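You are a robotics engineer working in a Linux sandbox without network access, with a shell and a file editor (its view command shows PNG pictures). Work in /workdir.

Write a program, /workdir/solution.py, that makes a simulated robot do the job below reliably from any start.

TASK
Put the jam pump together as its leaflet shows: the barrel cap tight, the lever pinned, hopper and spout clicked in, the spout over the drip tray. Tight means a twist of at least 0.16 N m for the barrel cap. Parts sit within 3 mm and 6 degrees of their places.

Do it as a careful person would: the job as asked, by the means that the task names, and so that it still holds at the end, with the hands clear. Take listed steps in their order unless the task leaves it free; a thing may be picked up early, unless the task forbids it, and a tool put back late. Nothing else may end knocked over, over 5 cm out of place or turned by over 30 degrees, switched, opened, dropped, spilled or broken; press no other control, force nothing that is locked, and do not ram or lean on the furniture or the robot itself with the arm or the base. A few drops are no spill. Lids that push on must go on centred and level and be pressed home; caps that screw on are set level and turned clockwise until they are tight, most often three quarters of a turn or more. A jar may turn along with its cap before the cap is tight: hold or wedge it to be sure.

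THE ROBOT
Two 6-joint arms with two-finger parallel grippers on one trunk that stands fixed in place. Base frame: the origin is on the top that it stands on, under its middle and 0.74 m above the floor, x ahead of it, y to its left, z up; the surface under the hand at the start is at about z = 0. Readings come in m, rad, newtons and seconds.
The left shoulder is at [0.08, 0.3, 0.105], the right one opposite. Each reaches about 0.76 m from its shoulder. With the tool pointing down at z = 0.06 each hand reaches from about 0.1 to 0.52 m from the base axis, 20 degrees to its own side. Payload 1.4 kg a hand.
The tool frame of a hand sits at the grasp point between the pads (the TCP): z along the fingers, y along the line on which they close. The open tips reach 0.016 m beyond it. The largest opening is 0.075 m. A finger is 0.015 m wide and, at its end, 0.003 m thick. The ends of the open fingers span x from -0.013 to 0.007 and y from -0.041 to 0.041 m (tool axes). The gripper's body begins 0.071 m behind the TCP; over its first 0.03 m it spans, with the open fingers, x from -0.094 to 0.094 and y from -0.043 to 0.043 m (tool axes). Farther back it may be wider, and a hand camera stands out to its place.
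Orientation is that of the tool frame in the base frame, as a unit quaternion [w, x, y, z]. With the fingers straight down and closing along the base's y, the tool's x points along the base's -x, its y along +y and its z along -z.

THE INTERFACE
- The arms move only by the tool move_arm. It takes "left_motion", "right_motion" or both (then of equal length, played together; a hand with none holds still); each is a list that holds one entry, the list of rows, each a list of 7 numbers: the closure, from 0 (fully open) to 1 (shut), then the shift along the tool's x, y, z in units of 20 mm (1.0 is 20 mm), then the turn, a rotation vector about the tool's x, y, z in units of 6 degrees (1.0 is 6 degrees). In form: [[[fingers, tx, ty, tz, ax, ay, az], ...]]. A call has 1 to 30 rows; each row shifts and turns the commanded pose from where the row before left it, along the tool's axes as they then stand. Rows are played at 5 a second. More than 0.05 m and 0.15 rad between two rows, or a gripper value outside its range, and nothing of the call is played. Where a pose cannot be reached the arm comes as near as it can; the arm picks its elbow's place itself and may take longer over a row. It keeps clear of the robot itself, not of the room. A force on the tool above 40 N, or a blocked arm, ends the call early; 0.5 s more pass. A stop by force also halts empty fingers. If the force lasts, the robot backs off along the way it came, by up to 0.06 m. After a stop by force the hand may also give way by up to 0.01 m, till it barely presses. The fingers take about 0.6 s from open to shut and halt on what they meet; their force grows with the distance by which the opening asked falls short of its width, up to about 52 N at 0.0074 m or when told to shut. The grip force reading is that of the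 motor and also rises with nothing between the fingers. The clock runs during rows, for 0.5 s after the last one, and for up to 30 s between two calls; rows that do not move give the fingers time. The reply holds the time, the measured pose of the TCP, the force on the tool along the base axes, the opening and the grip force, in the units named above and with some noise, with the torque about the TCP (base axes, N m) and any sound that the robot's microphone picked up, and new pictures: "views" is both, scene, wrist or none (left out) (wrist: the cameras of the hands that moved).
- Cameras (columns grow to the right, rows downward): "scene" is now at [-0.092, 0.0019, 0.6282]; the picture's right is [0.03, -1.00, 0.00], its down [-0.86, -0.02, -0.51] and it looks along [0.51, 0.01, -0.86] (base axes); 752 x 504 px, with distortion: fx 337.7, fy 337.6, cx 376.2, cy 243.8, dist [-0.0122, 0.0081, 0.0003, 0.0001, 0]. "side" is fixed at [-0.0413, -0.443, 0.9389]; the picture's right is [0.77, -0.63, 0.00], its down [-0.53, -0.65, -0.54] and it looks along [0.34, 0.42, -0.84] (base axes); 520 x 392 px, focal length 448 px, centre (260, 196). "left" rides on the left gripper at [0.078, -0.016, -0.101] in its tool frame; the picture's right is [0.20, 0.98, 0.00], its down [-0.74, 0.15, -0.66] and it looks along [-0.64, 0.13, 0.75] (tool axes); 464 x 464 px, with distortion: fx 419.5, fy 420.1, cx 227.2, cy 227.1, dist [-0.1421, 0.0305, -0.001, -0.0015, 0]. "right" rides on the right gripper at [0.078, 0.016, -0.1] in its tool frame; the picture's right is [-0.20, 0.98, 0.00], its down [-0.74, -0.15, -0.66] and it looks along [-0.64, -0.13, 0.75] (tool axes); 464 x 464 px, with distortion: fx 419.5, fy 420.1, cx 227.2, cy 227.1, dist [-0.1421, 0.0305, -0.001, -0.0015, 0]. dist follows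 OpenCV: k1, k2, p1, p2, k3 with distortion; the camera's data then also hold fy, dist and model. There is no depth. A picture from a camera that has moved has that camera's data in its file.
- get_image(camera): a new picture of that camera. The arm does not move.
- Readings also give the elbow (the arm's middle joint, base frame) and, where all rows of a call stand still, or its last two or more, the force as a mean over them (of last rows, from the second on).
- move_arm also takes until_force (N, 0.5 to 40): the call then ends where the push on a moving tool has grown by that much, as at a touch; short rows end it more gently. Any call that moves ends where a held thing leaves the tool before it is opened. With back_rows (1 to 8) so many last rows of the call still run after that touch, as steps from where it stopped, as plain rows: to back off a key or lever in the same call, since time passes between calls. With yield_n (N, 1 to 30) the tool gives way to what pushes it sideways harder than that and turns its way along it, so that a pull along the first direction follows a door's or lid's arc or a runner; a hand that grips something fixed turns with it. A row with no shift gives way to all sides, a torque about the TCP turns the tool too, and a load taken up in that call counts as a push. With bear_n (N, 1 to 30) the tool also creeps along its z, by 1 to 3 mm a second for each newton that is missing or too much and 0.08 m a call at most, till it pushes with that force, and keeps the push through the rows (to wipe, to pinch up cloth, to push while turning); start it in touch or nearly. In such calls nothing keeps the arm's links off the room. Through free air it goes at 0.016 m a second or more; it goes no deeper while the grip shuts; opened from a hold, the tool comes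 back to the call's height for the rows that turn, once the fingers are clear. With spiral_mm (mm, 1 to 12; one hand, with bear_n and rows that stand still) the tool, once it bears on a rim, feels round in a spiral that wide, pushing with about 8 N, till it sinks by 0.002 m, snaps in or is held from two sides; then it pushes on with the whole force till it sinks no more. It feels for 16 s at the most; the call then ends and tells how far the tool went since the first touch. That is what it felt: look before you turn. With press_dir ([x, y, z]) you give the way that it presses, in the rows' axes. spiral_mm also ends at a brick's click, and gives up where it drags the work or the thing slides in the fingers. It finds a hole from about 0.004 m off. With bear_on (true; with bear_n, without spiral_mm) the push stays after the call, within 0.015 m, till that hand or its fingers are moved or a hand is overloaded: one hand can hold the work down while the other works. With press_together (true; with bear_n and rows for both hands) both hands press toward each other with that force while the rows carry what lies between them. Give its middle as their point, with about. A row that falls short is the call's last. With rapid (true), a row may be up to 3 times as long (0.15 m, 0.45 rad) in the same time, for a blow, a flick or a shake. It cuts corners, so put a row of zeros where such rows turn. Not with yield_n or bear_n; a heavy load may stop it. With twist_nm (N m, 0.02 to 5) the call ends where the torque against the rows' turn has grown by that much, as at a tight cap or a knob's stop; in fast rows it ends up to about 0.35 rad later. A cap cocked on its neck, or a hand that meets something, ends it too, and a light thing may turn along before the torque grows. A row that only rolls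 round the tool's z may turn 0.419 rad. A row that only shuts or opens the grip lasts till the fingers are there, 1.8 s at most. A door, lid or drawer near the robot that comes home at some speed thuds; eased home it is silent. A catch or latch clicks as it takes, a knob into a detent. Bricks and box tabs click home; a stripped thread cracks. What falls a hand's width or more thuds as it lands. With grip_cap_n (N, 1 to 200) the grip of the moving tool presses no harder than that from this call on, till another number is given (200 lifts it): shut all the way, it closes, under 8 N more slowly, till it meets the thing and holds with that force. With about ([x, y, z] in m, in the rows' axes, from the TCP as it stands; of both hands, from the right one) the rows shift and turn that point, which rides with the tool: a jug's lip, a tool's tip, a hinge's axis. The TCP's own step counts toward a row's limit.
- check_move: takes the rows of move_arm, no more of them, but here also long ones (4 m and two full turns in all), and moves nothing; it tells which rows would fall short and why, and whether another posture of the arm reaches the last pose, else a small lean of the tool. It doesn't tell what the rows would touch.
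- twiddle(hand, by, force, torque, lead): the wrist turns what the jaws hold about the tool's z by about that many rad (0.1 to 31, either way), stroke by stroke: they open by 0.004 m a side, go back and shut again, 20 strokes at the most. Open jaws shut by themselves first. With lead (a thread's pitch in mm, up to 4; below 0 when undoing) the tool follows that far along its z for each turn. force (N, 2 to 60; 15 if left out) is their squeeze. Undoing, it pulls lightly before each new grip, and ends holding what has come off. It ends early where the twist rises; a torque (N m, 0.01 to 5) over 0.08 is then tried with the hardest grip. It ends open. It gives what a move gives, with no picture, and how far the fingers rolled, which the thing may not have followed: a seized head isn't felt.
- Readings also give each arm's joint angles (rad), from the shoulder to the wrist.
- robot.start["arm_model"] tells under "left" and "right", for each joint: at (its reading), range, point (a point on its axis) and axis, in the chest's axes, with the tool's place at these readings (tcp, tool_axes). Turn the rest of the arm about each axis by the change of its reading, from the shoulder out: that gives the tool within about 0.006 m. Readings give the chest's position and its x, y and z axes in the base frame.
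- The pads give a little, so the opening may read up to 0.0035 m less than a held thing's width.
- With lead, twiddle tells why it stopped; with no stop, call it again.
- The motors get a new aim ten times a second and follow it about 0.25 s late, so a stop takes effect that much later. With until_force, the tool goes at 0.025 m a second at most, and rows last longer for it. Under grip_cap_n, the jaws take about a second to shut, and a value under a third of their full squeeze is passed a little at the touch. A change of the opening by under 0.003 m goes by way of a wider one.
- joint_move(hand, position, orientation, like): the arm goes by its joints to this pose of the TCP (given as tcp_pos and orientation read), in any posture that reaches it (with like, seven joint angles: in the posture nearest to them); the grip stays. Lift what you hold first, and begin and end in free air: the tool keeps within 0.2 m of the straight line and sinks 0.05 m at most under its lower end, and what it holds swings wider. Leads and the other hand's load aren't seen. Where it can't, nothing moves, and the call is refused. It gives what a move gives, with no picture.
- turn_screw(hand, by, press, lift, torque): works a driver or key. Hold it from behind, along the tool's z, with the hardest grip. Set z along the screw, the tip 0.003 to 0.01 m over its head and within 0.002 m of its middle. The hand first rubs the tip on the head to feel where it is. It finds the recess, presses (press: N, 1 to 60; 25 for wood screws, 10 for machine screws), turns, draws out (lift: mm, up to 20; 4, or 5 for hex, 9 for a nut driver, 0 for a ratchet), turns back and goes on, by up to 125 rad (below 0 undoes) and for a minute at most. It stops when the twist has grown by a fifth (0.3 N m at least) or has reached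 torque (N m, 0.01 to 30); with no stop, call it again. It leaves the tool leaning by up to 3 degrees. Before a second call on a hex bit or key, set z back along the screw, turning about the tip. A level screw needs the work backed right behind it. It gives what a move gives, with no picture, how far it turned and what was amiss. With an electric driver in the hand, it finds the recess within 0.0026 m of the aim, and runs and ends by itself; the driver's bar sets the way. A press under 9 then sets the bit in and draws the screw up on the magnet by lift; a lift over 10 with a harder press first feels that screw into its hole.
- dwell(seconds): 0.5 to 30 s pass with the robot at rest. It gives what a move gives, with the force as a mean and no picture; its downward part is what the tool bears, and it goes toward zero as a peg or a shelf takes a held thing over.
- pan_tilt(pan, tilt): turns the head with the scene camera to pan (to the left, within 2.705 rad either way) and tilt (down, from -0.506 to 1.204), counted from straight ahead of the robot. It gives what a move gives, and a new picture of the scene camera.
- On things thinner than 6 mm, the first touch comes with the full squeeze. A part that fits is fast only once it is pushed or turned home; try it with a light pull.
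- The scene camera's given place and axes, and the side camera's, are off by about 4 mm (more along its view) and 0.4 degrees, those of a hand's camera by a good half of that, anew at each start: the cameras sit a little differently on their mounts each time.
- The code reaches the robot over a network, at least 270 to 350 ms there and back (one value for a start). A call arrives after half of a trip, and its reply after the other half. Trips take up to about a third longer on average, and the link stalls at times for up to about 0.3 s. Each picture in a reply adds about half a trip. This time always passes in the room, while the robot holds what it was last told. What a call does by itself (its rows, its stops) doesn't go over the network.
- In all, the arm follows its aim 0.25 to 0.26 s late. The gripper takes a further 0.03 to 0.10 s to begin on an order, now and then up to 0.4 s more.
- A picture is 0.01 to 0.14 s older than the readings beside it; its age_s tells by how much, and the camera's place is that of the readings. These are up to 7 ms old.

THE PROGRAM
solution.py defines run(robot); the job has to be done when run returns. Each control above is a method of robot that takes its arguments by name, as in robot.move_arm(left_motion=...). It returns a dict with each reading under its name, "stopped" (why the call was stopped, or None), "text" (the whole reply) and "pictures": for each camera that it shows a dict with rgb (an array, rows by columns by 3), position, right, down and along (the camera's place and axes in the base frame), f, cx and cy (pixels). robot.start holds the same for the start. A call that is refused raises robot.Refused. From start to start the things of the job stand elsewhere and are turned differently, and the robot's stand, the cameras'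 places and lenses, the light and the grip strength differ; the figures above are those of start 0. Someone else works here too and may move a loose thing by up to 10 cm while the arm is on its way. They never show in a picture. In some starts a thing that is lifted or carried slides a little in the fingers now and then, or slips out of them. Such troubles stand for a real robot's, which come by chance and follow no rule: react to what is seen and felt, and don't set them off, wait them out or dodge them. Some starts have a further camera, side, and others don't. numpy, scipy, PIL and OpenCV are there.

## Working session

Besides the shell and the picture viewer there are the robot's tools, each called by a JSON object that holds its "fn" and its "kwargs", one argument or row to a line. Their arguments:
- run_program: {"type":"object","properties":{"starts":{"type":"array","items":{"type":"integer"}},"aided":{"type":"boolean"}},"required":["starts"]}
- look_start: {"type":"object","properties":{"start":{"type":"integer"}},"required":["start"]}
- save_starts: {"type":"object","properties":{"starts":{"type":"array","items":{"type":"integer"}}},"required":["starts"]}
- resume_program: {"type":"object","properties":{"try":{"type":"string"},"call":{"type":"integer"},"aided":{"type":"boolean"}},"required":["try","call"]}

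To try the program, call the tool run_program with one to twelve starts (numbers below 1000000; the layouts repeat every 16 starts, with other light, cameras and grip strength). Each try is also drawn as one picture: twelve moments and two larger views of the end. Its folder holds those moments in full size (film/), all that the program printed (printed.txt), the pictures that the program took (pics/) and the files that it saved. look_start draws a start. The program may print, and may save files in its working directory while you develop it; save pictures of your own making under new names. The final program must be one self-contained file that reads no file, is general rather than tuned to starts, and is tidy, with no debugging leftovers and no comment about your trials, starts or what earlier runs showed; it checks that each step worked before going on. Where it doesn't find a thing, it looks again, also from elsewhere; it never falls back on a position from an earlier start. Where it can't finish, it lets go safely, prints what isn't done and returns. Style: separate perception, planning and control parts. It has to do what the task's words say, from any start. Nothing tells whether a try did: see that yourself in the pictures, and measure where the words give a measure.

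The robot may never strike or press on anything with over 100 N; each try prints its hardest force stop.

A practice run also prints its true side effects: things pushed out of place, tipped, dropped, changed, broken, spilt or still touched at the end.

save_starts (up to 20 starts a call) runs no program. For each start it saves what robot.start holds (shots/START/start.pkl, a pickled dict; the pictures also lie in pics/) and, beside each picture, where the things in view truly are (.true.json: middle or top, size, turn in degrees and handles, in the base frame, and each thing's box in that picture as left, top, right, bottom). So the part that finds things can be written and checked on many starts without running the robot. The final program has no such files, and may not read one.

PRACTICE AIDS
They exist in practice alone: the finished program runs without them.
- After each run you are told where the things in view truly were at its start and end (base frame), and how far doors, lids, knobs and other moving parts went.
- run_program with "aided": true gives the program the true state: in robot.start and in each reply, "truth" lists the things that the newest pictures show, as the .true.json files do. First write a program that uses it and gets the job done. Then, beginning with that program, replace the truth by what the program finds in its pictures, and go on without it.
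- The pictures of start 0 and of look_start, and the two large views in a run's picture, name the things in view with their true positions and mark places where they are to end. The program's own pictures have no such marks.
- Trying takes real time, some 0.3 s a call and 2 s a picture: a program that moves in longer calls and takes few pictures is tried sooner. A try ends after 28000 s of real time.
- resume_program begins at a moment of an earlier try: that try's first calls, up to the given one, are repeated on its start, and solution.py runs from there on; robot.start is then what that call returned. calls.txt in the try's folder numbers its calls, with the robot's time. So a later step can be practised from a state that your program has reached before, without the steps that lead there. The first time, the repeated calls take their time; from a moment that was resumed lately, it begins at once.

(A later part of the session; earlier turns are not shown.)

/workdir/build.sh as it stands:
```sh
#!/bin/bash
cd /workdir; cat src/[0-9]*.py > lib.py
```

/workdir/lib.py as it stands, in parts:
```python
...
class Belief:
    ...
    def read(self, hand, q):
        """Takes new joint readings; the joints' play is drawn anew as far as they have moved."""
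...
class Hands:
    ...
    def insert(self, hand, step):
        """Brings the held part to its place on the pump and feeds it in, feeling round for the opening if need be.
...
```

```bash
cd /workdir; cat src/42_steps.py src/34_tracking.py src/22_parts.py
```

```text
# ======================================================================================
# Planning, part 2: the leaflet's steps, and the grasps that serve for them
# ======================================================================================

DOWN = np.diag([-1.0, 1.0, -1.0])
PITCHES = np.arange(-20, 46, 5) * DEG
STANDOFF = 0.045


def turns_about(axis, point=(0, 0, 0), count=24):
    middle = pose(np.array(point) * MM)
    return np.array([middle @ turn(axis, 2 * math.pi * k / count) @ inv(middle) for k in range(count)])


ROUND, HALF_TURN, FIXED = turns_about(EZ), turns_about(EZ, count=2), turns_about(EZ, count=1)
ANY_WAY = np.array([spin @ pose(8 * MM * EZ) @ turn(EY, 20 * DEG - pitch) @ pose(-8 * MM * EZ)
                    for spin in ROUND for pitch in PITCHES])


def grasps(point, floor, azimuths=(0,), pitches=PITCHES, worth=(1.0, 1.0)):
    """Tool poses in a part's frame, with their worth for carrying and for fitting it.

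    The fingers point at point and end at the height floor.
    """
    out = []
    for azimuth, pitch in itertools.product(azimuths, pitches):
        axes = rot(EZ * azimuth * DEG) @ rot(-EY * pitch) @ DOWN
        height = floor + 16 * math.cos(pitch) + 7 * abs(math.sin(pitch))
        out.append((pose((point + axes[:, 2] * (height - point[2]) / axes[2, 2]) * MM, axes), worth))
    return out


def seat(place, height):
    return pose(np.array([*place, height]) * MM)


@dataclasses.dataclass
class Step:
    """How one part is held and where it goes; lengths in m, forces in N."""
    name: str
    goal: np.ndarray           # its pose in the base's frame
    entry: float               # how far before the goal it is still free of the pump
    inside: float              # how far before the goal it has surely found its opening
    grasps: list
    width: float               # its width between the pads
    turns: np.ndarray          # the turns that leave it as it lies
    goal_turns: np.ndarray     # the turns that it may have at the goal
    squeeze: float = 20.0
    push: float = 4.0
    spare: float = 0.024       # how much wider than the part the fingers come down
    way: tuple = (0, 0, -1)    # the direction in which it goes in
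    tip: tuple = (0, 0, 0)     # the point of it that meets the pump
    hollow: float = 0.0        # how far the fingers follow it into an opening
    sinks: float = 0.0         # how far beyond the goal it ends, by its weight or on its thread
    clicks: bool = False

    @property
    def loose(self):
        return self.width + (0.004 if self.hollow else 0.009)

    @property
    def wide(self):
        return min(self.width + self.spare, FULL_OPENING)

    @property
    def home(self):
        return shifted(self.goal, self.sinks * np.array(self.way))

    def misfit(self, placed):
        """How far a pose in the base's frame is short of the goal, beside the way to it, and turned from it."""
        way, off = np.array(self.way), apply(placed, self.tip) - apply(self.goal, self.tip)
        if len(self.goal_turns) > 2:
            angle = math.acos(np.clip(way @ placed[:3, :3] @ way, -1, 1))
        else:
            angle = min(gap(self.goal @ spin, placed)[1] for spin in self.goal_turns)
        return -off @ way, np.linalg.norm(off - (off @ way) * way), angle

    def has_entered(self, belief):
        """Whether the part is so far in that it may be let go."""
        short, beside, angle = self.misfit(inv(belief.where("base")) @ belief.where(self.name))
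        return -self.sinks - 0.01 < short < min(self.inside, 0.012) and beside < 0.005 and angle < 20 * DEG


LEVER_GRASPS = [grasp for x, worth in ((-55, 1.0), (-85, 0.7), (-30, 0.7), (-118, 0.45))
                for grasp in grasps((x, 0, 10), 3, (0, 180), worth=(worth, worth))]
PIN_GRASPS = grasps((0, -13, 9.5), 2.5, (90,)) + grasps((0, -13, 9.5), 2.5, (-90,), worth=(1.0, 0.7))
LEVER_SHORT = 0.004            # the lever comes down this far before the fork's rear stop
STEPS = [
    Step("tray", seat(TRAY_BAY, 11), 0.012, 0.0035, grasps((0, 47.6, 11), 5, (0, 180)) + grasps((25.6, 0, 11), 5, (90, -90)),
         0.0012, HALF_TURN, HALF_TURN, spare=0.016),
    Step("ball", seat(NECK, 84), 0.016, 0.0, grasps((0, 0, 8), 2.2, pitches=[20 * DEG]), 0.016, ANY_WAY, ANY_WAY,
         squeeze=10, push=0, hollow=0.009, sinks=0.024),
    Step("cage", seat(NECK, 78), 0.019, 0.009, grasps((0, 0, 24), 16), 0.0118, ROUND, ROUND, hollow=0.005),
    Step("piston", seat(BARREL, 60), 0.057, 0.046, grasps((0, 0, 70), 59), 0.0099, ROUND, ROUND, squeeze=30, push=8),
    Step("cap", seat(BARREL, 105), 0.028, 0.0035, grasps((0, 0, 10), 3, pitches=PITCHES[7:13]), 0.0494, ROUND, ROUND,
         squeeze=16, sinks=0.006),
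    Step("lever", seat(HINGE, 140), 0.030, 0.015, LEVER_GRASPS, 0.0117, FIXED, FIXED, squeeze=45, tip=(-0.01, 0, 0)),
    Step("pin", seat((HINGE[0], -65.8), HINGE_HEIGHT - 9.5), 0.038, 0.029, PIN_GRASPS, 0.0205,
         FIXED, turns_about(EY, (0, 0, 9.5), 36), squeeze=35, push=16, way=(0, 1, 0), tip=(0, 0.03, 0.0095)),
    Step("spout", seat(SOCKET, 62), 0.0175, 0.0085, grasps((0, 0, 30), 19, (0, 15, -15, 180, 165, -165)), 0.0218,
         FIXED, FIXED, squeeze=50, push=15, clicks=True),
    Step("hopper", seat(NECK, 78), 0.020, 0.010, grasps((0, 45, 96), 86, (0, 180)), 0.0042, ROUND, ROUND,
         squeeze=52, push=15, spare=0.014, clicks=True),
    Step("lid", seat(NECK, 175), 0.0115, 0.003, grasps((0, 0, 28), 17), 0.0214, ROUND, ROUND, squeeze=30, push=10),
]
STEP = {step.name: step for step in STEPS}
SPOUT_RESTS = [STEP["spout"].goal @ turn(EZ, angle * DEG) for angle in (-30, 30, -50, 50, -70, 70, -90, -105, 140, 160, 180)]

# Where a toppled part can be pinched and still leave room for its usual grasp: the point, the part's axis there,
# whether the pads close along that axis rather than across it, and the width.
PINCHES = {"tray": [((0, 0, 8), EX, True, 0.052)],
           "cage": [((0, 0, 2), EZ, False, 0.0348)],
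           "piston": [((0, 0, 8), EZ, False, 0.0258), ((0, 0, 30), EZ, False, 0.0099)],
           "cap": [((0, 0, 8), EZ, False, 0.0494)],
           "lever": [((x, 0, 9), EZ, True, 0.0177) for x in (-15, -125)],
           "pin": [((0, 24, 9.5), EY, False, 0.0078)],
           "spout": [((-42, 0, 33), EX, False, 0.0072)],
           "hopper": [((0, 0, 9), EZ, False, 0.0536)]}


def pinch_steps(step, lying):
    """For each place at which the toppled part can be pinched from above, the step with such grasps."""
    for point, axis, along, width in PINCHES.get(step.name, ()):
        point, axis = apply(lying, np.array(point) * MM) / MM, lying[:3, :3] @ axis
        heading = math.atan2(axis[1], axis[0]) / DEG
        azimuths = heading + np.arange(0, 360, 30 if abs(axis[2]) > 0.9 else 180) + 90 * along
        pinch = dataclasses.replace(step, width=width, spare=0.02, squeeze=35, hollow=0.0, turns=FIXED)
        fingers = arm_spheres("left", np.tile(np.eye(4), (7, 1, 1)), pinch.wide)[:FINGERS_END]
        tools = [inv(lying) @ tool for tool, _ in grasps(point, max(2.0, point[2] - 11), azimuths, PITCHES[::2])]
        pinch.grasps = [(tool, (1, 1)) for tool in tools
                        if (SHAPES[step.name].distance(apply(tool, fingers)) - SPHERE_RADII[:FINGERS_END]).min() > 0.004]
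        if pinch.grasps and not (along and abs(axis[2]) > 0.4):
            yield pinch


# ======================================================================================
# Perception, part 3: following known things in new pictures
# ======================================================================================

LEAST_SUPPORT = 0.56


def finger_shape():
    """The sharp edges of the open fingers, as the hand's own camera sees them."""
    s = Shape(1.5)
    for sign in (-1, 1):
        inner = sign * FULL_OPENING / 2 / MM
        tip, knee = (6.35, inner + 2.07 * sign, 16), (8.06, inner + 6.24 * sign, -13.95)
        s.line(tip, knee, trim=2)
        s.line(knee, (9, inner + 20.95 * sign, -51.55), trim=4)
        s.line(tip, (6.35, inner, 16), trim=0.3)
        s.line((6.35, inner, 16), (-7.56, inner, 16), trim=1.5)
        s.line((-7.56, inner, 16), (-42, inner + 0.6 * sign, -30.7), trim=3)
    return s


def gripper_mask(picture, mount, opening, margin=4):
    """The pixels of a wrist picture that the fingers and their rail cover."""
    pieces = [np.array([(x, y, z) for x, z in ((12, -61), (12, -75), (-3, -61)) for y in np.linspace(-70, 70, 15)])]
    for sign in (-1, 1):
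        slices = [np.array([(x, sign * (opening / 2 / MM + y), z)
                            for x, y in ((back, 0), (front, 0), (front, thick), (back, 0.3 * thick))])
                  for z, back, front, thick in FINGER_SLICES]
        pieces += [np.r_[a, b] for a, b in zip(slices, slices[1:])]
    mask = np.zeros(picture.rgb.shape[:2], np.uint8)
    for piece in pieces:
        corners = np.rint(picture.project(apply(inv(mount), piece * MM))).astype(np.int32)
        cv2.fillConvexPoly(mask, cv2.convexHull(corners), 1)
    return cv2.dilate(mask, cv2.getStructuringElement(cv2.MORPH_ELLIPSE, (2 * margin + 1, 2 * margin + 1))) > 0


def arms_mask(picture, belief):
    """The pixels that the arms cover, but for the hand that the camera rides on."""
    mask, back = np.zeros(picture.rgb.shape[:2], np.uint8), inv(belief.where(picture.camera))
    for hand in HANDS:
        first = FOREARM_END if belief.parents[picture.camera] == hand else 0
        local = apply(back, arm_spheres(hand, belief.arm(hand).frames(belief.joints[hand]), belief.openings[hand]))
        for centre, pixel, radius in list(zip(local, picture.project(local), SPHERE_RADII))[first:]:
            if centre[2] > 0.05 and np.abs(centre[:2]).max() < 1.5 * centre[2]:
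                size = (radius + 10 * MM) * picture.focal[0] * np.linalg.norm(centre) / centre[2] ** 2
                cv2.circle(mask, tuple(int(v) for v in pixel), int(size) + 1, 1, -1)
    return mask > 0


def fit_floor(placed):
    """What a fit may be off by, however many edges agree: mostly along the line of sight."""
    sight = np.r_[inv(placed)[:3, 3], 0, 0, 0] * 0.003
    return spread(0.2, 0.12) + np.outer(sight, sight)


class Tracker:
    """Fits shapes to pictures where the belief expects them, and hands good fits back to it."""

    def __init__(self, belief):
        self.belief = belief

    def occluders(self, camera, name, placed):
        """The things that may stand between the camera and the named one."""
        back, out = inv(self.belief.where(camera)), []
        middle, radius = self._ball(name, placed)
        for other in self.belief.things():
            other_placed = back @ self.belief.where(other)
            other_middle, other_radius = self._ball(other, other_placed)
            share = np.clip(other_middle @ middle / (middle @ middle), 0, 1)
            if other != name and np.linalg.norm(other_middle - share * middle) < other_radius + share * radius:
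                out.append((SHAPES[other], other_placed, -MM if self.belief.parents[name] == other else MM))
        holder = self.belief.parents[name]
        if holder in HANDS and holder != self.belief.parents[camera]:
            out.append((gripper_shape(self.belief.openings[holder]), back @ self.belief.where(holder), MM))
        return out

    @staticmethod
    def _ball(name, placed):
        low, high = SHAPES[name].bounds
        return apply(placed, (low + high) / 2), np.linalg.norm(high - low) / 2

    def fit(self, picture, name, wider=0.0):
        expected, covariance = self.belief.expect(picture.camera, name)
        return locate(picture, SHAPES[name], expected, covariance + fit_floor(expected) + wider,
                      self.occluders(picture.camera, name, expected))

    def _accept(self, picture, name, fit, least_points, least_support):
        if fit is None or fit.count < (10 if name == "ball" else least_points) or fit.support < least_support \
                or fit.surprise > 5.5:
            return None
        self.belief.update(picture.camera, name, fit, fit_floor(fit.placed))
        return fit

    def follow(self, picture, name, least_points=25, least_support=LEAST_SUPPORT):
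        """Returns the fit if the picture shows the thing about where it is believed to be."""
        return self._accept(picture, name, self.fit(picture, name), least_points, least_support)

    def misses(self, picture, name):
        """Whether the picture should show the thing where it is believed to be, and clearly does not."""
        fit = self.fit(picture, name)
        return bool(fit) and fit.count >= 20 and (fit.support < 0.45 or fit.surprise > 5.5)

    def follow_held(self, picture, name, slide):
        """Follows a held part; it is taken to have slid only where that fits clearly better."""
        fit = self.fit(picture, name)
        if fit and (fit.support < 0.8 or fit.surprise > 3):
            slid = self.fit(picture, name, slide)
            if slid.support > max(fit.support + (0.07 if fit.surprise < 4 else -0.02), 0.62):
                self.belief.loosen(name, slide)
                fit = slid
        return self._accept(picture, name, fit, 25, LEAST_SUPPORT)

    def follow_all(self, picture, but=()):
        """Follows the other things that are well in view and not yet well known."""
        for name in self.belief.things():
            expected, covariance = self.belief.expect(picture.camera, name)
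            middle, _ = self._ball(name, expected)
            if name not in but and 0.05 < middle[2] < 0.45 and picture.shows(picture.project(middle)) \
                    and np.trace(covariance[:3, :3]) > (0.8 * MM) ** 2:
                self.follow(picture, name, least_points=40, least_support=0.62)

    def follow_fingers(self, picture, hand):
        """Finds how the camera sits on its mount from a picture of the fully open fingers."""
        picture.blocked = np.zeros_like(picture.blocked)
        expected, covariance = self.belief.expect(picture.camera, hand)
        floor = spread(0.3, 0.3)
        fit = locate(picture, finger_shape(), expected, covariance + floor)
        if fit and fit.support > LEAST_SUPPORT and fit.surprise < 4.5:
            self.belief.update(picture.camera, hand, fit, floor)


# ======================================================================================
# The pump's parts. Each frame lies on the table under its part; the base's x points to its back.
# ======================================================================================

NECK, BARREL, SOCKET, HINGE, TRAY_BAY = (54.3, 52.3), (5.3, -52.1), (-9.9, 14.2), (80.7, -52.1), (-63.3, 13.1)
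HINGE_HEIGHT = 149.0


def base_shape():
    s = Shape(2.5, "red")
    s.slab(-98, 83.3, -98, 98, 0.7, 10.7, 4)
    s.colour = None
    s.slab(-24.7, 91.3, -87.9, 87.9, 10.7, 59.7, 1.5)
    s.rectangle(-94.1, -32.5, -38.8, 65, 16.7, trim=1)
    s.rectangle(-92.1, -34.5, -36.8, 63, 16.7, trim=1)
    s.spacing, deck = 2.0, 59.7
    s.drum(*NECK, 27, deck, 76.8, rims=[(27, 76.8), (27, deck)])
    s.drum(*NECK, 22.9, 76.8, 92.3, rims=[(22.9, 92.3), (17.6, 91.6)])
    s.drum(*BARREL, 19.2, deck, 110, rims=[(18, 111.9), (15.2, 111.9), (19.2, deck)])
    s.drum(*SOCKET, 13, deck, 74.6, rims=[(12.8, 74.6), (8.7, 74.6), (13, deck)])
    front, back, right, left, floor, top = 68.9, 96.0, -65.8, -38.3, 140.0, 165.1
    s.box(front, back, right, left, deck, floor)
    s.line((front, right, floor), (front, left, floor))
    s.line((front, right, deck), (front, left, deck))
    for y, inward in ((right, 1), (left, -1)):
        s.box(front, back, *sorted((y, y + 7.2 * inward)), floor, top)
        s.line((front, y, deck), (front, y, top))
        s.line((back, y, deck), (back, y, top))
        s.line((front, y + 7.2 * inward, floor), (front, y + 7.2 * inward, top - 3))
        s.line((front, y, top), (back, y, top))
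        s.line((front, y + 4.8 * inward, top), (back, y + 4.8 * inward, top))
        s.line((front, y, deck), (back - 5, y, deck))
        s.circle((HINGE[0], y, HINGE_HEIGHT), 4.3, EY)
    return s


def tray_shape():
    s = Shape(2.0, "grey")
    s.rounded_rectangle(26.2, 48.2, 6.7, 17)
    s.rounded_rectangle(25.0, 47.0, 5.5, 17)
    s.rounded_rectangle(25.4, 47.5, 6.7, 0)
    s.box(-25.2, 25.2, -47.2, 47.2, 0, 16.5)
    return s


def ball_shape():
    s = Shape(colour="red")
    s.sphere((0, 0, 8), 8)
    return s


def cage_shape():
    s = Shape(1.2, "blue")
    s.drum(0, 0, 17.4, 0, 6.5, rims=[(17.4, 6.5), (17.4, 1.5)])
    s.drum(0, 0, 5.9, 6.5, 29, rims=[(5.4, 30)])
    return s


def piston_shape():
    s = Shape(1.2, "grey")
    s.drum(0, 0, 12.9, 1, 14.7, rims=[(12.9, 14.7), (12.8, 1.1), (13, 6.1), (13, 8.4)])
    s.colour = None
    s.drum(0, 0, 4.95, 14.7, 79, rims=[(3.9, 80)])
    return s


def cap_shape():
    s = Shape(1.5, "gold")
    s.drum(0, 0, 24.7, 0, 14, rims=[(24.7, 0)])
    s.drum(0, 0, 23.9, 14, 18, rims=[(23.9, 18), (5.3, 18)])
    return s


def lever_shape():
    """Its origin is under the hole; the handle points along -x."""
    s = Shape(2.0, "grey")
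    s.box(-101.4, 9.8, -5.85, 5.85, 0, 17.7)
    s.rectangle(-101.4, 9.8, -5.85, 5.85, 17.7, trim=0.5)
    for y in (-5.85, 5.85):
        s.line((-101.4, y, 0.2), (9.8, y, 0.2))
        s.line((9.8, y, 0), (9.8, y, 17.7))
        s.circle((0, y, 9), 4.5, EY)
    s.colour = "black"
    s.rod((-150, 0, 9), (-102, 0, 9), 8.8)
    s.circle((-152.5, 0, 9), 7.4, EX)
    s.circle((-101.4, 0, 9), 8.8, EX)
    return s


def pin_shape():
    """Its origin is under the head's inner face; the shaft points along y."""
    s = Shape(1.2, "grey")
    corners = [(10.9 * math.cos(k * math.pi / 3), 9.5 + 10.9 * math.sin(k * math.pi / 3)) for k in range(6)]
    for k, (x, z) in enumerate(corners):
        s.line((x, -21, z), (x, 0, z), trim=1.5)
        for y in (-21, 0):
            s.line((x, y, z), (corners[k - 1][0], y, corners[k - 1][1]), trim=1)
    s.rod((0, 0, 9.5), (0, 29.5, 9.5), 3.9)
    s.limb((0, 29.5, 9.5), (0, 33.1, 9.5), 3.9, 2.3)
    s.circle((0, 33.1, 9.5), 2.3, EY)
    s.colour = "red"
    s.cylinder((0, -21, 9.5), (0, 0, 9.5), 9.8)
    return s


def spout_shape():
    """Its origin is under the stem; the tube points along -x."""
    s = Shape(1.5, "grey")
    s.drum(0, 0, 11.1, 14.2, 40, rims=[(9.9, 41), (11.1, 14.2)])
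    s.drum(0, 0, 7, 0, 14.2, rims=[(7, 0)])
    s.rod((-11, 0, 33), (-40, 0, 33), 3.7)
    s.limb((-40, 0, 33), (-62, 0, 33), 3.7, 2.7)
    s.cylinder((-40, 0, 33), (-62, 0, 33), 2.7)
    s.circle((-62, 0, 33), 2.7, EX)
    return s


def hopper_shape():
    s = Shape(2.0, "blue")
    s.drum(0, 0, 26.8, 0, 19.5, rims=[(26.8, 0), (26.8, 19.5), (23.1, 19.5)])
    s.opaque, s.colour = 1, None
    s.limb((0, 0, 19.5), (0, 0, 64), 27.6, 46.1)
    s.drum(0, 0, 46.1, 64, 104, rims=[(47.1, 104), (42.9, 104)])
    s.cylinder((0, 0, 19.5), (0, 0, 42), 35)
    s.cylinder((0, 0, 42), (0, 0, 64), 44)
    return s


def lid_shape():
    s = Shape(2.0, "blue")
    s.drum(0, 0, 47.6, 7.5, 10.4, rims=[(47.6, 7.7), (47.6, 10.4)])
    s.cylinder((0, 0, 0), (0, 0, 7.5), 41)
    s.spacing = 1.2
    s.drum(0, 0, 6.8, 14, 23.7)
    s.drum(0, 0, 10.7, 23.7, 32.5, rims=[(10.7, 23.7), (10.5, 33)])
    return s


def leaflet_shape():
    """The board on its easel, with the origin under the middle of its lower edge."""
    s = Shape(6.0)
    corners = [(0, -210, 2), (0, 210, 2), (97, 210, 265), (97, -210, 265)]
    for k in range(4):
        s.line(corners[k - 1], corners[k], trim=3)
    s.solid(False, pose((0.051, 0, 0.1325), rot(EY * math.atan2(97, 263))), np.array([0.003, 0.21, 0.141]))
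    s.box(97, 193, -210, 210, 0, 200)
    return s


SHAPES = {"base": base_shape(), "tray": tray_shape(), "ball": ball_shape(), "cage": cage_shape(),
          "piston": piston_shape(), "cap": cap_shape(), "lever": lever_shape(), "pin": pin_shape(),
          "spout": spout_shape(), "hopper": hopper_shape(), "lid": lid_shape(), "leaflet": leaflet_shape()}


def lying(name, about_x=0.0, about_y=0.0):
    """The pose of a part that has been tipped by such angles, in degrees, and lies on the table round the origin."""
    frame = turn(EY, about_y * DEG) @ turn(EX, about_x * DEG)
    points = apply(frame, np.concatenate([corners for _, corners in SHAPES[name].patches]))
    return shifted(frame, -np.r_[(points.min(0) + points.max(0))[:2] / 2, points[:, 2].min()])


TOPPLED = {"tray": [(180, 0)], "cage": [(0, 116)], "piston": [(0, 97)], "cap": [(0, 180), (0, 90)], "lever": [(90, 0)],
           "pin": [(90, 0)], "spout": [(90, -7.7), (-90, -7.7)], "hopper": [(0, 71), (0, 180)], "lid": [(0, 180), (0, 149)]}
TOPPLED = {name: [lying(name, *angles) for angles in TOPPLED.get(name, ())] for name in SHAPES}
ROUND_AXIS = {"ball": EZ, "cage": EZ, "piston": EZ, "cap": EZ, "hopper": EZ, "lid": EZ}
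```

```bash
cd /workdir; cat src/30_edges.py; cat dev/pics.py; cat dev/data.py
```

```text
# ======================================================================================
# Perception, part 1: pictures, and fitting shapes to their edges
# ======================================================================================

MAP_BORDER = 110


class Picture:
    """One picture with its lens and the camera's place as the robot reads it."""

    def __init__(self, data, camera=None):
        self.camera = camera
        self.rgb = np.asarray(data["rgb"])[..., :3]
        self.height, self.width = self.rgb.shape[:2]
        self.focal = np.array([data["f"], data.get("fy", data["f"])])
        self.centre = np.array([data["cx"], data["cy"]])
        self.dist = np.array(data.get("dist", np.zeros(5)), float)
        axes = np.array([data["right"], data["down"], data["along"]]).T
        self.frame = pose(data["position"], Rotation.from_matrix(axes).as_matrix())
        self.blocked = np.zeros(self.rgb.shape[:2], bool)
        self.tone = cv2.GaussianBlur(np.log(self.rgb.astype(np.float32) + 22), (0, 0), 0.7)
        self._edge_maps = None

    def project(self, points):
        """Pixels of points that are given in the camera's axes."""
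        depth = np.maximum(points[..., 2], 1e-3)
        x, y = np.clip(points[..., 0] / depth, -1.5, 1.5), np.clip(points[..., 1] / depth, -1.5, 1.5)
        k1, k2, p1, p2, _ = self.dist
        r2 = x * x + y * y
        gain = 1 + r2 * (k1 + k2 * r2)
        return np.stack([x * gain + 2 * p1 * x * y + p2 * (r2 + 2 * x * x),
                         y * gain + p1 * (r2 + 2 * y * y) + 2 * p2 * x * y], -1) * self.focal + self.centre

    def rays(self, pixels):
        """Directions, in the camera's axes, of pixels."""
        matrix = np.array([[self.focal[0], 0, self.centre[0]], [0, self.focal[1], self.centre[1]], [0, 0, 1]])
        flat = cv2.undistortPoints(np.asarray(pixels, float).reshape(-1, 1, 2), matrix, self.dist)[:, 0]
        return np.c_[flat, np.ones(len(flat))]

    def shows(self, pixels, border=3):
        """Which pixels lie in the picture and are not covered by the hand."""
        size = np.array([self.width, self.height])
        inside = ((pixels >= border) & (pixels <= size - 1 - border)).all(-1)
        index = np.clip(np.rint(pixels).astype(int), 0, size - 1)
        return inside & ~self.blocked[index[..., 1], index[..., 0]]

    def forget_edges(self):
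        self._edge_maps = None

    def edge_maps(self):
        """Edge strength, from 0 to 1, across each of eight directions, with an empty border."""
        if self._edge_maps is None:
            gx = cv2.Sobel(self.tone, cv2.CV_32F, 1, 0, scale=0.125)
            gy = cv2.Sobel(self.tone, cv2.CV_32F, 0, 1, scale=0.125)
            xx, yy, xy = (gx * gx).mean(2), (gy * gy).mean(2), (gx * gy).mean(2)
            size = strength(np.sqrt(xx + yy)) * ~self.blocked
            maps = []
            for angle in np.arange(8) * math.pi / 8:
                c, s = math.cos(angle), math.sin(angle)
                share = (c * c * xx + 2 * c * s * xy + s * s * yy) / (xx + yy + 1e-9)
                maps.append((size * share ** 3).astype(np.float32))
            self._edge_maps = np.pad(maps, ((0, 0), (MAP_BORDER, MAP_BORDER), (MAP_BORDER, MAP_BORDER)))
        return self._edge_maps


def strength(gradient):
    return gradient ** 2 / (gradient ** 2 + 0.022 ** 2)


def seen_edges(picture, shape, placed, others=()):
    """The shape's visible edge points, with their pixels and normals, when it is placed so in the camera's axes."""
    back = inv(placed)
    points, tangents = shape.edges_from(back[:3, 3])
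    local = apply(placed, points)
    pixels = picture.project(local)
    ahead = picture.project(apply(placed, points + 1e-4 * tangents)) - pixels
    length = np.linalg.norm(ahead, axis=1)
    keep = picture.shows(pixels) & (local[:, 2] > 0.02) & (length * local[:, 2] > 0.2e-4 * picture.focal[0])
    keep[keep] = ~shape.hides(points[keep], back[:3, 3], -0.5 * MM)
    for other, other_placed, grow in others:
        other_back = inv(other_placed)
        keep[keep] = ~other.hides(apply(other_back, local[keep]), other_back[:3, 3], grow)
    normals = np.c_[-ahead[keep, 1], ahead[keep, 0]] / length[keep, None]
    return points[keep], pixels[keep], normals, keep


def nearest_edges(picture, pixels, normals, sigma):
    """For each pixel the offset along its normal to the likeliest edge, and that edge's weight."""
    steps = np.arange(-math.ceil(5 * sigma) - 3, math.ceil(5 * sigma) + 4) * 0.5
    profile = 0
    for slide in (-1.2, 0.0, 1.2):
        base = pixels + slide * np.c_[normals[:, 1], -normals[:, 0]]
        grid = (base[:, None] + steps[None, :, None] * normals[:, None]).astype(np.float32)
        profile = profile + cv2.remap(picture.tone, grid, None, cv2.INTER_LINEAR, borderMode=cv2.BORDER_REPLICATE)
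    slope = np.sqrt(((profile[:, 3:] - profile[:, :-3]) ** 2).mean(2)) / 4.5
    steps = steps[:-3] + 0.75
    before, here, after = slope[:, :-2], slope[:, 1:-1], slope[:, 2:]
    offset = steps[1:-1] + 0.25 * (before - after) / np.minimum(before - 2 * here + after, -1e-9)
    weight = np.where((here >= before) & (here > after), strength(here) * np.exp(-0.5 * (offset / sigma) ** 2), 0)
    best = weight.argmax(1)
    rows = np.arange(len(pixels))
    found = weight[rows, best] > 0
    return np.where(found, offset[rows, best], 0), weight[rows, best]


def edge_jacobian(picture, placed, points, normals):
    """How far each edge pixel moves along its normal for a small motion of the shape in its own axes."""
    local = apply(placed, points)
    pixels = picture.project(local)
    slope = np.stack([((picture.project(local + 1e-5 * axis) - pixels) * normals).sum(1) for axis in np.eye(3)], 1)
    slope = slope @ placed[:3, :3] / 1e-5
    return np.c_[slope, np.cross(points, slope)]


class Fit:
    """A shape's pose in the camera's axes, what the picture tells about it, and how well the edges agree."""

    def __init__(self, placed, information, support, count):
        self.placed, self.information, self.support, self.count = placed, information, support, count
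        self.surprise = 0.0


def refine(picture, shape, start, expected, covariance, others=(), sigmas=(3, 3, 2, 2, 1.4, 1.0, 1.0)):
    """Pulls the shape onto the edges near start, held back by a prior on its pose."""
    placed, prior = start, np.linalg.inv(covariance)
    information, support, count = np.zeros((6, 6)), 0.0, 0
    for sigma in sigmas:
        points, pixels, normals, _ = seen_edges(picture, shape, placed, others)
        count = len(points)
        if count < 8:
            return Fit(placed, np.zeros((6, 6)), 0.0, count)
        offset, weight = nearest_edges(picture, pixels, normals, sigma)
        jacobian = edge_jacobian(picture, placed, points, normals)
        weighted = jacobian.T * weight / (1.0 + count / 150)
        information = weighted @ jacobian
        step = np.linalg.solve(information + prior, weighted @ offset + prior @ log6(inv(placed) @ expected))
        placed, support = placed @ exp6(step), weight.mean()
    return Fit(placed, information, support, count)


def slide_over(plane, pixels, reach, most=300):
    """The mean of a bordered map under the pixels, for each shift of them by up to reach."""
    total = np.zeros((2 * reach + 1, 2 * reach + 1), np.float32)
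    pick = np.linspace(0, len(pixels) - 1, min(len(pixels), most)).astype(int)
    for k, (x, y) in zip(pick, np.rint(pixels[pick]).astype(int) + MAP_BORDER - reach):
        total += plane(k)[y:y + 2 * reach + 1, x:x + 2 * reach + 1]
    return total / max(len(pick), 1)


def best_shifts(picture, shape, placed, reach, others=(), count=3, bonus=0.0):
    """The best (score, pose) when the shape's outline is slid over the picture by up to reach pixels."""
    points, pixels, normals, _ = seen_edges(picture, shape, placed, others)
    if len(points) < 8:
        return []
    maps = picture.edge_maps()
    bins = np.rint(np.arctan2(normals[:, 1], normals[:, 0]) * 8 / math.pi).astype(int) % 8
    score = cv2.GaussianBlur(slide_over(lambda k: maps[bins[k]], pixels, reach) + bonus, (0, 0), 1.0)
    rows, columns = np.nonzero(score == ndimage.maximum_filter(score, 7))
    middle = apply(placed, points.mean(0))
    pixel, out = picture.project(middle), []
    for k in np.argsort(-score[rows, columns])[:count]:
        ray = picture.rays(pixel + (columns[k] - reach, rows[k] - reach))[0]
        out.append((float(score[rows[k], columns[k]]), shifted(placed, ray * middle[2] - middle)))
    return out


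def start_poses(picture, shape, expected, covariance, others):
    """Poses that cover the ways in which the outline may be deformed, and how far it may be shifted in pixels."""
    points, pixels, _, _ = seen_edges(picture, shape, expected, others)
    if len(points) < 8:
        return [], 0
    root = np.linalg.cholesky(covariance)
    moved = np.array([picture.project(apply(expected @ exp6(column), points)) - pixels for column in root.T])
    slide = moved.mean(1)
    ways, sizes, _ = np.linalg.svd((moved - slide[:, None]).reshape(6, -1) / math.sqrt(len(points)), full_matrices=False)
    counts = np.minimum(np.floor(sizes[:3] / 1.1), (3, 2, 1))
    grid = itertools.product(*(np.arange(-n, n + 1) * 2.6 / (n + 0.5) for n in counts))
    reach = min(MAP_BORDER, int(3.2 * np.linalg.norm(slide, 2)) + 5)
    return [expected @ exp6(root @ ways[:, :3] @ np.array(g)) for g in grid], reach


def locate(picture, shape, expected, covariance, others=()):
    """The best fit of a shape whose pose in the camera's axes is roughly known; None if it is out of view."""
    starts, reach = start_poses(picture, shape, expected, covariance, others)
    if not starts:
        return None
    found = sorted((hit for start in starts for hit in best_shifts(picture, shape, start, reach, others)),
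                   key=lambda hit: -hit[0])
    prior = np.linalg.inv(covariance)
    fits = [refine(picture, shape, start, expected, covariance, others)
            for start in [expected] + [placed for _, placed in found[:3]]]
    most = max(fit.count for fit in fits) + 1
    for fit in fits:
        offset = log6(inv(expected) @ fit.placed)
        fit.surprise = math.sqrt(offset @ prior @ offset)
    return max(fits, key=lambda fit: fit.support * (fit.count / most) ** 0.3 - 0.004 * fit.surprise ** 2)


"usage: pics.py run call[:name,name] ... -> tmp/a.png ; overlays the fitted shapes"
import sys; sys.path.insert(0,'/workdir')
from dev.rec import *
from tools import *
import lib
run=sys.argv[1]; R={n:r for n,k,a,r in read(run)}
F=[]
try:
    f=open(f'/workdir/runs/{run}/fits.pkl','rb')
    while True: F.append(pickle.load(f))
except Exception: pass
ims=[]; K=float(os.environ.get('K',1))
for a in sys.argv[2:]:
    n,_,names=a.partition(':'); n=int(n); r=R[n]
    for cam,d in r['pictures'].items():
        p=lib.Picture(d); items=[(lib.SHAPES[f[2]],f[4],(),(0,255,0) if f[5] else (255,0,0)) for f in F if f[0]==n and f[2] in names.split(',') and f[4] is not None]
        ims.append(label(draw(p,items,k=K,flip=cam in lib.HANDS),n))
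save('a',grid(ims,int(os.environ.get('N',3))))
"test pictures with truth: head() -> (tag, Picture, camera pose, {name: pose}, reply)"
import sys,glob; sys.path.insert(0,'/workdir')
from dev.rec import *
from tools import *
import lib
from lib import *
exec(open('/workdir/dev/hooks.py').read().split('class Rec')[0])
def head():
    for d in sorted(glob.glob('/workdir/runs/01[56]_*')):
        R=read(d.split('/')[-1]); T={}
        for n,k,a,r in R:
            for t in r.get('truth') or []:
                if NAME.get(t['name'],t['name']) in SHAPES: T[NAME.get(t['name'],t['name'])]=truepose(t)
        yield d[-2:],[r for n,k,a,r in R[-3:]],T,R[0][3]
def fits(run):
    F=[]; f=open(f'/workdir/runs/{run}/fits.pkl','rb')
    try:
        while True: F.append(pickle.load(f))
    except Exception: return F
```

```bash
cd /workdir; K=0.9 python dev/pics.py 017_start34 8 44:ball,spout 67:ball 83 ; python - <<'E'
import sys; sys.path.insert(0,'/workdir')
from dev.rec import *
for run in ('017_start34','017_start40'):
    T={}
    for n,k,a,r in read(run):
        for t in r.get('truth') or []: T[t['name']]=t
    for k,t in T.items(): print(run[-2:],k,[round(x*1000) for x in (t.get('middle') or t.get('top'))], [round(x*1000) for x in t.get('size',[])])
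E
```

```text
Traceback (most recent call last):
  File "<stdin>", line 7, in <module>
TypeError: 'NoneType' object is not iterable
```

View /workdir/tmp/a.png

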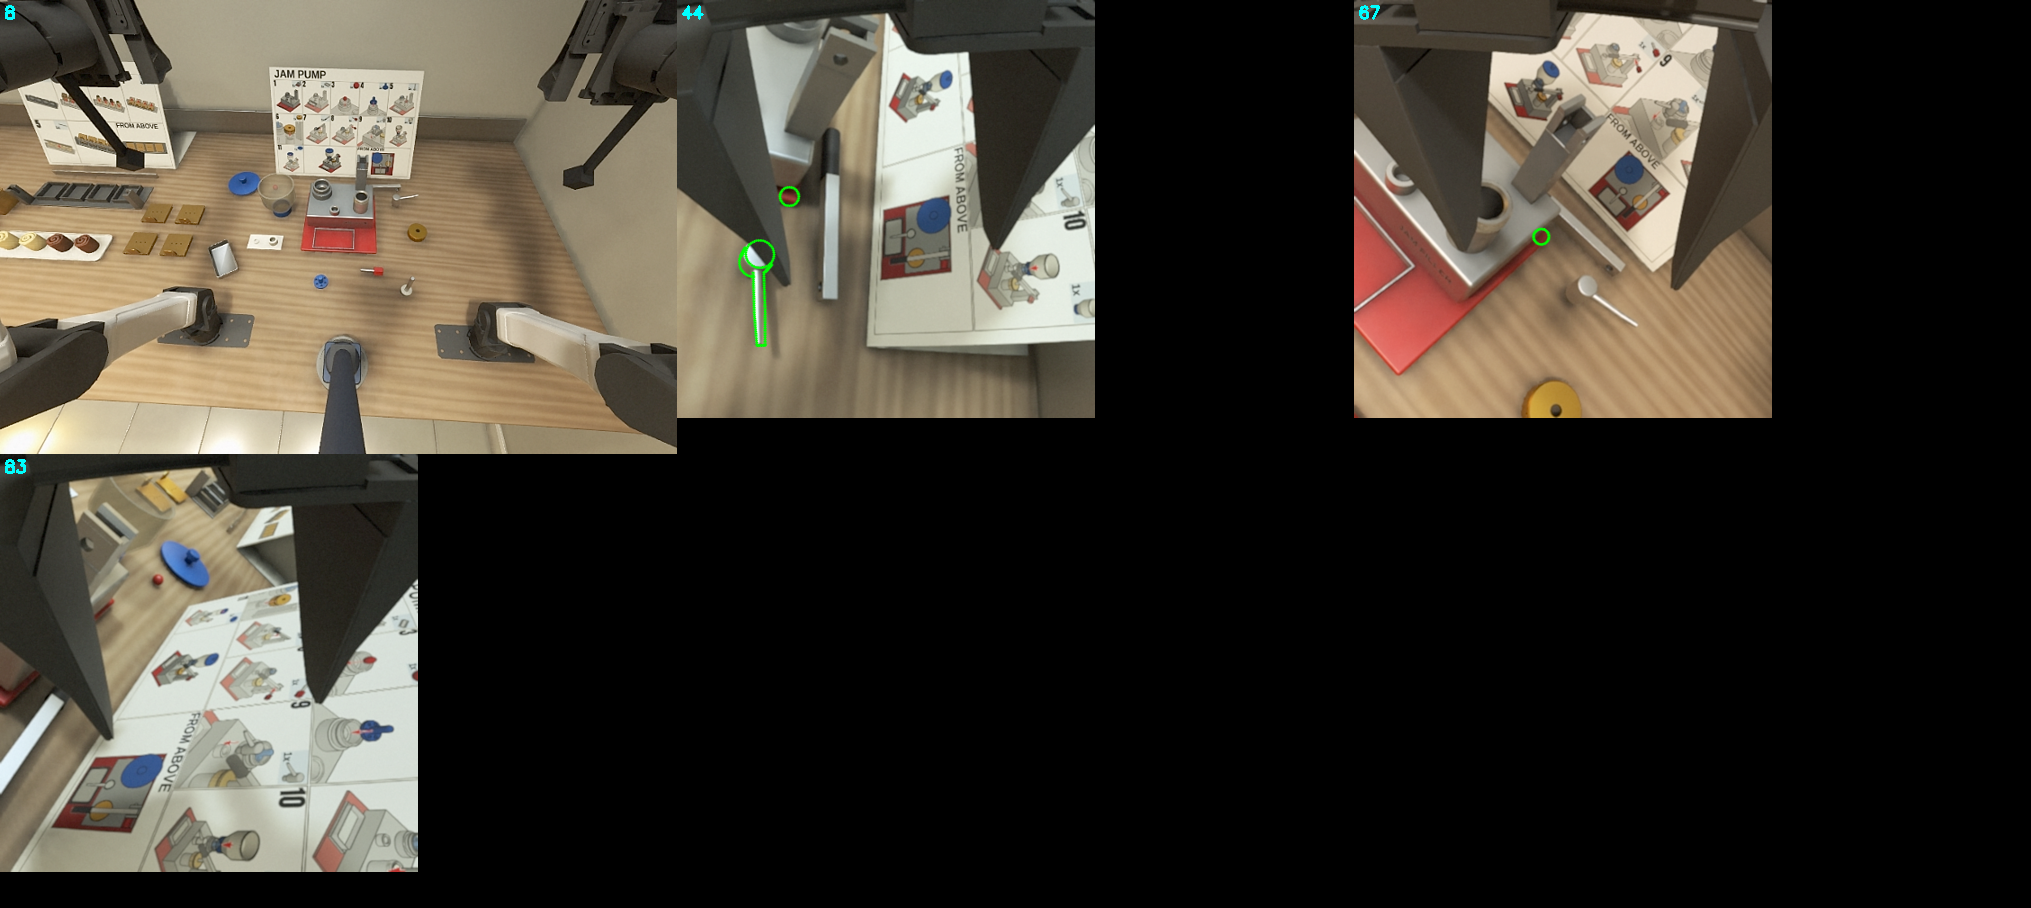

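```bash
cd /workdir; cat dev/hooks.py; cat dev/main1.py; cat mk.sh; cat dev/rec.py
```

```text
# ---------------------------------------------------------------- dev only
import pickle, os, time, traceback, copy
np.set_printoptions(linewidth=200,suppress=True,precision=1)
NAME={'jam pump base':'base','drip tray':'tray','valve ball':'ball','valve cage':'cage','pump piston':'piston','barrel cap':'cap','pump lever':'lever','hinge pin':'pin','filling spout':'spout','jam hopper':'hopper','hopper lid':'lid'}
def truepose(t):
    n=t['name']; yaw=t['yaw']*DEG; off=0
    if n in('jam pump base','drip tray'): yaw+=np.pi/2
    if n=='pump lever': yaw+=np.pi/2; off=(.0715,0,0)
    if n=='hinge pin': yaw+=np.pi/2; off=(0,-.0055,0)
    if n=='filling spout': yaw+=np.pi/2; off=(.0255,0,0)
    if n=='leaflet': yaw+=np.pi/2; off=(-.0965,0,0)
    return flat_pose(*t['centre'][:2],yaw)@pose(off)
class Rec:
    def __init__(s,robot,n=0): s.robot=robot; s.start=robot.start; s.Refused=robot.Refused; s.n=n; s.f=open('rec.pkl','wb'); pickle.dump((0,'start',{},robot.start),s.f); s.truth={}; s.note(robot.start)
    def note(s,r):
        for t in r.get('truth') or []: s.truth[NAME.get(t['name'],t['name'])]=t
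    def __getattr__(s,k):
        def f(**a):
            r=getattr(s.robot,k)(**a); s.n+=1; pickle.dump((s.n,k,a,r),s.f); s.f.flush(); s.note(r); DEV['r']=r
            extra=[l for l in r['text'].split('\n') if not l.startswith(('t:','left','right','chest','head','pictures'))]
            if extra or r.get('stopped'): log('   TEXT',' | '.join(extra)[:160])
            return r
        return f
DEV={'log':None,'rec':None,'depth':0}
def log(*a):
    if DEV['log'] is None: DEV['log']=open('log.txt','w')
    print('%4d'%(DEV['rec'].n if DEV['rec'] else 0),*a,file=DEV['log'],flush=True)
def desc(tool,base=np.eye(4)):
    R=base[:3,:3].T@tool[:3,:3]; y=R[:,1]; az=math.atan2(-y[0],y[1]); z=rot(-EZ*az)@R[:,2]
    return '%d/%d%s'%(round(az/DEG),round(math.atan2(z[0],-z[2])/DEG),'' if abs(y[2])<.02 else '/%d'%round(math.asin(y[2])/DEG))
def p6(F): v=log6(F); return '%s %s'%(v[:3]*1000,v[3:]/DEG)
def wrapm(cls,name):
    def deco(g):
        orig=getattr(cls,name); setattr(cls,name,lambda s,*a,**k: g(orig,s,*a,**k))
    return deco
def centre(b,name):
    lo,hi=SHAPES[name].bounds; return apply(b.where(name),(lo+hi)/2)
def relerr(b,name):
    "belief minus truth of the part's middle, less the same for the base, in base axes"
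    T=DEV['rec'].truth if DEV['rec'] else {}
    if name not in T or 'base' not in T or 'base' not in b.parents: return ''
    e=centre(b,name)-T[name]['centre']; return 'vs truth %s'%(b.where('base')[:3,:3].T@(e-(name!='base')*(centre(b,'base')-T['base']['centre'])*(1,1,0))*1000)
@wrapm(Tracker,'_accept')
def _(o,s,p,name,f,*a):
    b=s.belief; e,c=b.expect(p.camera,name); r=o(s,p,name,f,*a)
    pickle.dump((DEV['rec'].n if DEV['rec'] else 0,p.camera,name,e,f and f.placed,bool(r)),DEV.setdefault('fitfile',None) or DEV.update(fitfile=open('fits.pkl','wb')) or DEV['fitfile']); DEV['fitfile'].flush()
    log('     fit',p.camera[0],name,'OK ' if r else 'BAD',f and 'sup %.2f n %d sur %.1f d %s'%(f.support,f.count,f.surprise,p6(inv(e)@f.placed)),relerr(b,name))
    return r
@wrapm(Arm,'settle')
def _(o,s,tool,point=np.zeros(3),*a,**k):
    n=DEV['rec'].n; o(s,tool,point,*a,**k); log('    settle %d calls'%(DEV['rec'].n-n),(apply(s.tool,point)-apply(tool,point))*1000,'%.2f deg'%(gap(s.tool,tool)[1]/DEG),'sag',(s.lag.mean[:,0]/DEG*10).round(),'play',(s.lag.mean[:,1]/DEG*10).round())
@wrapm(Arm,'bear')
def _(o,s,tool,point,force,*a):
    r=o(s,tool,point,force,*a); B=s.belief.where('base'); log('    bear F%.1f'%np.linalg.norm(force),'at',apply(inv(B)@r,point)*1000,'off',B[:3,:3].T@(apply(r,point)-apply(tool,point))*1000,'rot',B[:3,:3].T@r[:3,:3]@rotvec(inv(tool)@r)/DEG,'Fread',B[:3,:3].T@DEV['r'][s.hand+'_contact_force'],'w %.1f'%(s.width*1000),'Tz %.2f'%DEV['r'][s.hand+'_ft_torque'][2]); return r
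@wrapm(Arm,'shut')
def _(o,s,f,w):
    r=o(s,f,w); log('    shut w %.1f F %.1f'%(s.width*1000,DEV['r'][s.hand+'_grasp_force']),r); return r
@wrapm(Hands,'route')
def _(o,s,h,g):
    t=time.time(); r=o(s,h,g); log('    route',h,r and len(r),'%.1fs'%(time.time()-t)); return r
@wrapm(Job,'_next_move')
def _(o,s,st):
    t=time.time(); m=o(s,st); log('  MOVE',m.step.name,'%.2f'%m.rating,m.hand,m.hand and (desc(m.tool(s.belief.where(m.step.name))),m.grasp[:3,3]*1000),m.rest is not None and (m.rest[:2,3]*1000,round(yaw_of(m.rest)/DEG)),'' if m.carries else 'PINCH' if m.meeting is None else 'MEET '+p6(m.meeting),'%.1fs'%(time.time()-t)); return m
def terr(name,F):
    T=DEV['rec'].truth if DEV['rec'] else {}
    if name not in T: return ''
    lo,hi=SHAPES[name].bounds; return 'err %.0f tilt %.0f/%s'%(np.linalg.norm(apply(F,(lo+hi)/2)-T[name]['centre'])*1000,tilt_of(F)/DEG,T[name].get('tilt'))+('' if name in ROUND_AXIS else ' yaw %.0f'%(wrap(yaw_of(F)-yaw_of(truepose(T[name])))/DEG))
@wrapm(Finder,'_convinces')
def _(o,s,seen):
    r=o(s,seen); log('   sight',seen.name,'%.2f'%seen.score,'YES' if r else 'no ','close' if seen.is_close else 'far',terr(seen.name,seen.frame)); return r
@wrapm(Finder,'scan')
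def _(o,s,p):
    t=time.time(); o(s,p); log('  scan',p.camera,'missing',s.missing,'%.1fs'%(time.time()-t))
@wrapm(Finder,'focus')
def _(o,s):
    r=o(s); log('  focus',r*1000); return r
@wrapm(Finder,'lose')
def _(o,s,n):
    log('  LOSE',n,DEV['rec'].truth.get(n)); o(s,n)
@wrapm(Finder,'shows_ball')
def _(o,s,p):
    r=o(s,p); log('   ball shows',r); return r
@wrapm(Tracker,'misses')
def _(o,s,p,n):
    f=s.fit(p,n); r=o(s,p,n); log('   misses',n,r,f and 'sup %.2f n %d sur %.1f'%(f.support,f.count,f.surprise)); return r
@wrapm(Scout,'inspect')
def _(o,s,st,*a):
    r=o(s,st,*a); log('  INSPECT',st.name,r,np.array(st.misfit(s.belief.local(st.name)))*(1000,1000,1/DEG),truemis(st)); return r
def truemis(st):
    T=DEV['rec'].truth
    if st.name not in T: return ''
    B=truepose(T['base']); lo,hi=SHAPES[st.name].bounds; t=T[st.name]
    return 'TRUE off %s tilt %s'%((apply(inv(B),t['centre'])-apply(st.home,(lo+hi)/2))*1000,t.get('tilt'))+('' if st.name in ROUND_AXIS else ' yaw %.0f'%(wrap(yaw_of(truepose(t))-yaw_of(B))/DEG))
_oldinit=Trouble.__init__
def _tinit(s,*a): _oldinit(s,*a); log('TROUBLE',*a)
Trouble.__init__=_tinit
@wrapm(Hands,'push')
def _(o,s,h,*a):
    n=s.belief.held(h); log('   push',n,desc(s.arms[h].tool,s.belief.where('base')),'in hand',p6(s.belief.local(n)),relerr(s.belief,n)); o(s,h,*a)
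@wrapm(Hands,'insert')
def _(o,s,h,st):
    r=o(s,h,st); log('   inserted',st.name,'short %.1f'%(r*1000),DEV['rec'].truth.get(st.name,{}).get('foot_top_z')); return r
@wrapm(Arm,'sweep')
def _(o,s,tools,*a,**k):
    y=s.tool; r=o(s,tools,*a,**k); log('    sweep %d rows %.0f deg'%(len(tools),gap(y,s.tool)[1]/DEG),'F',DEV['r'][s.hand+'_contact_force'],'Tz',s.twist,'z %.1f'%(s.tool[2,3]*1000)); return r
def checkpoint(J,tag):
    L=J.link; lens={h:{k:v for k,v in vars(p).items() if k not in('tone','_edge_maps','rgb')} for h,p in J.scout.lenses.items()}
    pickle.dump((DEV['rec'].n,vars(J.belief),{h:(a.aim,a.closure,a.least_width,vars(a.lag)) for h,a in L.arms.items()},[(sh.bounds,F) for sh,F in J.planner.clutter],
                 {k:getattr(J.finder,k) for k in('area','cells','chances','upset')},lens,[st.name for st in J.to_do]),open('ck_%s.pkl'%tag,'wb')); log('CHECKPOINT',tag,'cpu %.0f'%time.process_time())
def restore(J,ck):
    vars(J.belief).update(ck[1]); vars(J.finder).update(ck[4]); J.to_do=[STEP[n] for n in ck[6]]
    for h,(aim,cl,lw,lag) in ck[2].items(): a=J.link.arms[h]; a.aim,a.closure,a.least_width=aim,cl,lw; vars(a.lag).update(lag)
    for (lo,hi),F in ck[3]: sh=Shape(); sh.box(*np.c_[lo,hi].ravel()*1000); J.planner.clutter.append((sh,F))
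    for h,d in ck[5].items(): p=Picture.__new__(Picture); vars(p).update(d); J.scout.lenses[h]=p
class Halt(Exception): pass
def run(robot):
    cfg=DEV['cfg']=eval(open('/workdir/dev/cfg.txt').read()); ck=cfg.get('ck') and pickle.load(open('/workdir/runs/%s/ck_%s.pkl'%cfg['ck'],'rb'))
    rec=DEV['rec']=Rec(robot,ck[0] if ck else 0); DEV['r']=robot.start; J=Job(rec)
    if ck: restore(J,ck); J.scout.wake=lambda:None; J.scout.survey=lambda:True
    persist=J._persist
    def p(action):
        if isinstance(action,functools.partial):
            name=J.to_do[0].name; checkpoint(J,name)
            if name=='tray':
                for n in J.belief.things(): log('   belief',n,terr(n,J.belief.where(n)))
                log('   clutter',[(tuple((F[:2,3]*1000).round()),tuple((sh.bounds[1]*(2000,2000,1000)).round())) for sh,F in J.planner.clutter].__repr__().replace('np.float64','').replace('.0',''))
            if cfg.get('stop')==name: raise Halt
            if cfg.get('before'): exec(open('/workdir/dev/'+cfg['before']).read(),globals()); before(J,name)
            log('STEP',name)
        persist(action)
    J._persist=p
    try: J.run(); log('END',[st.name for st in J.to_do],[truemis(st) for st in STEPS])
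    except Halt: pass
    except Exception: log(traceback.format_exc()); print('CRASH')
#!/bin/bash
# dev build; argument: cfg dict
cd /workdir; ./build.sh; cat lib.py dev/hooks.py dev/main1.py > solution.py; echo "${1:-dict()}" > dev/cfg.txt; python -c "import solution"
import sys; sys.path.insert(0,'/workdir')
from dev.models import *
def read(run):
    f=open('/workdir/runs/%s/rec.pkl'%run,'rb'); out=[]
    while True:
        try: out.append(pickle.load(f))
        except EOFError: return out
def aims(R,h):
    cmd=forward(h,qof(R[0][3],h)); out=[]
    for n,k,a,r in R[1:]:
        if k=='move_arm' and h+'_motion' in a:
            rows=a[h+'_motion'][0]
            for x in rows: cmd=cmd@exp6(np.r_[np.array(x[1:4])*.02,np.array(x[4:])*6*DEG])
            out.append((n,len(rows),inverse(h,cmd),qof(r,h),r['t'],r))
            if r['stopped']: cmd=forward(h,qof(r,h))
    return out
if __name__=='__main__':
    R=read(sys.argv[1]); A=aims(R,sys.argv[2]); lo,hi=map(int,sys.argv[3:5])
    for p,c in zip(A,A[1:]):
        if lo<=c[0]<=hi: print('%3d r%2d dt%4.1f'%(c[0],c[1],c[4]-p[4]),' | '.join('%5.2f %5.2f %5.2f'%(np.clip((c[2][j]-p[2][j])/DEG,-9.9,9.9),np.clip((c[3][j]-p[3][j])/DEG,-9.9,9.9),(c[2][j]-c[3][j])/DEG) for j in range(6)))
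```

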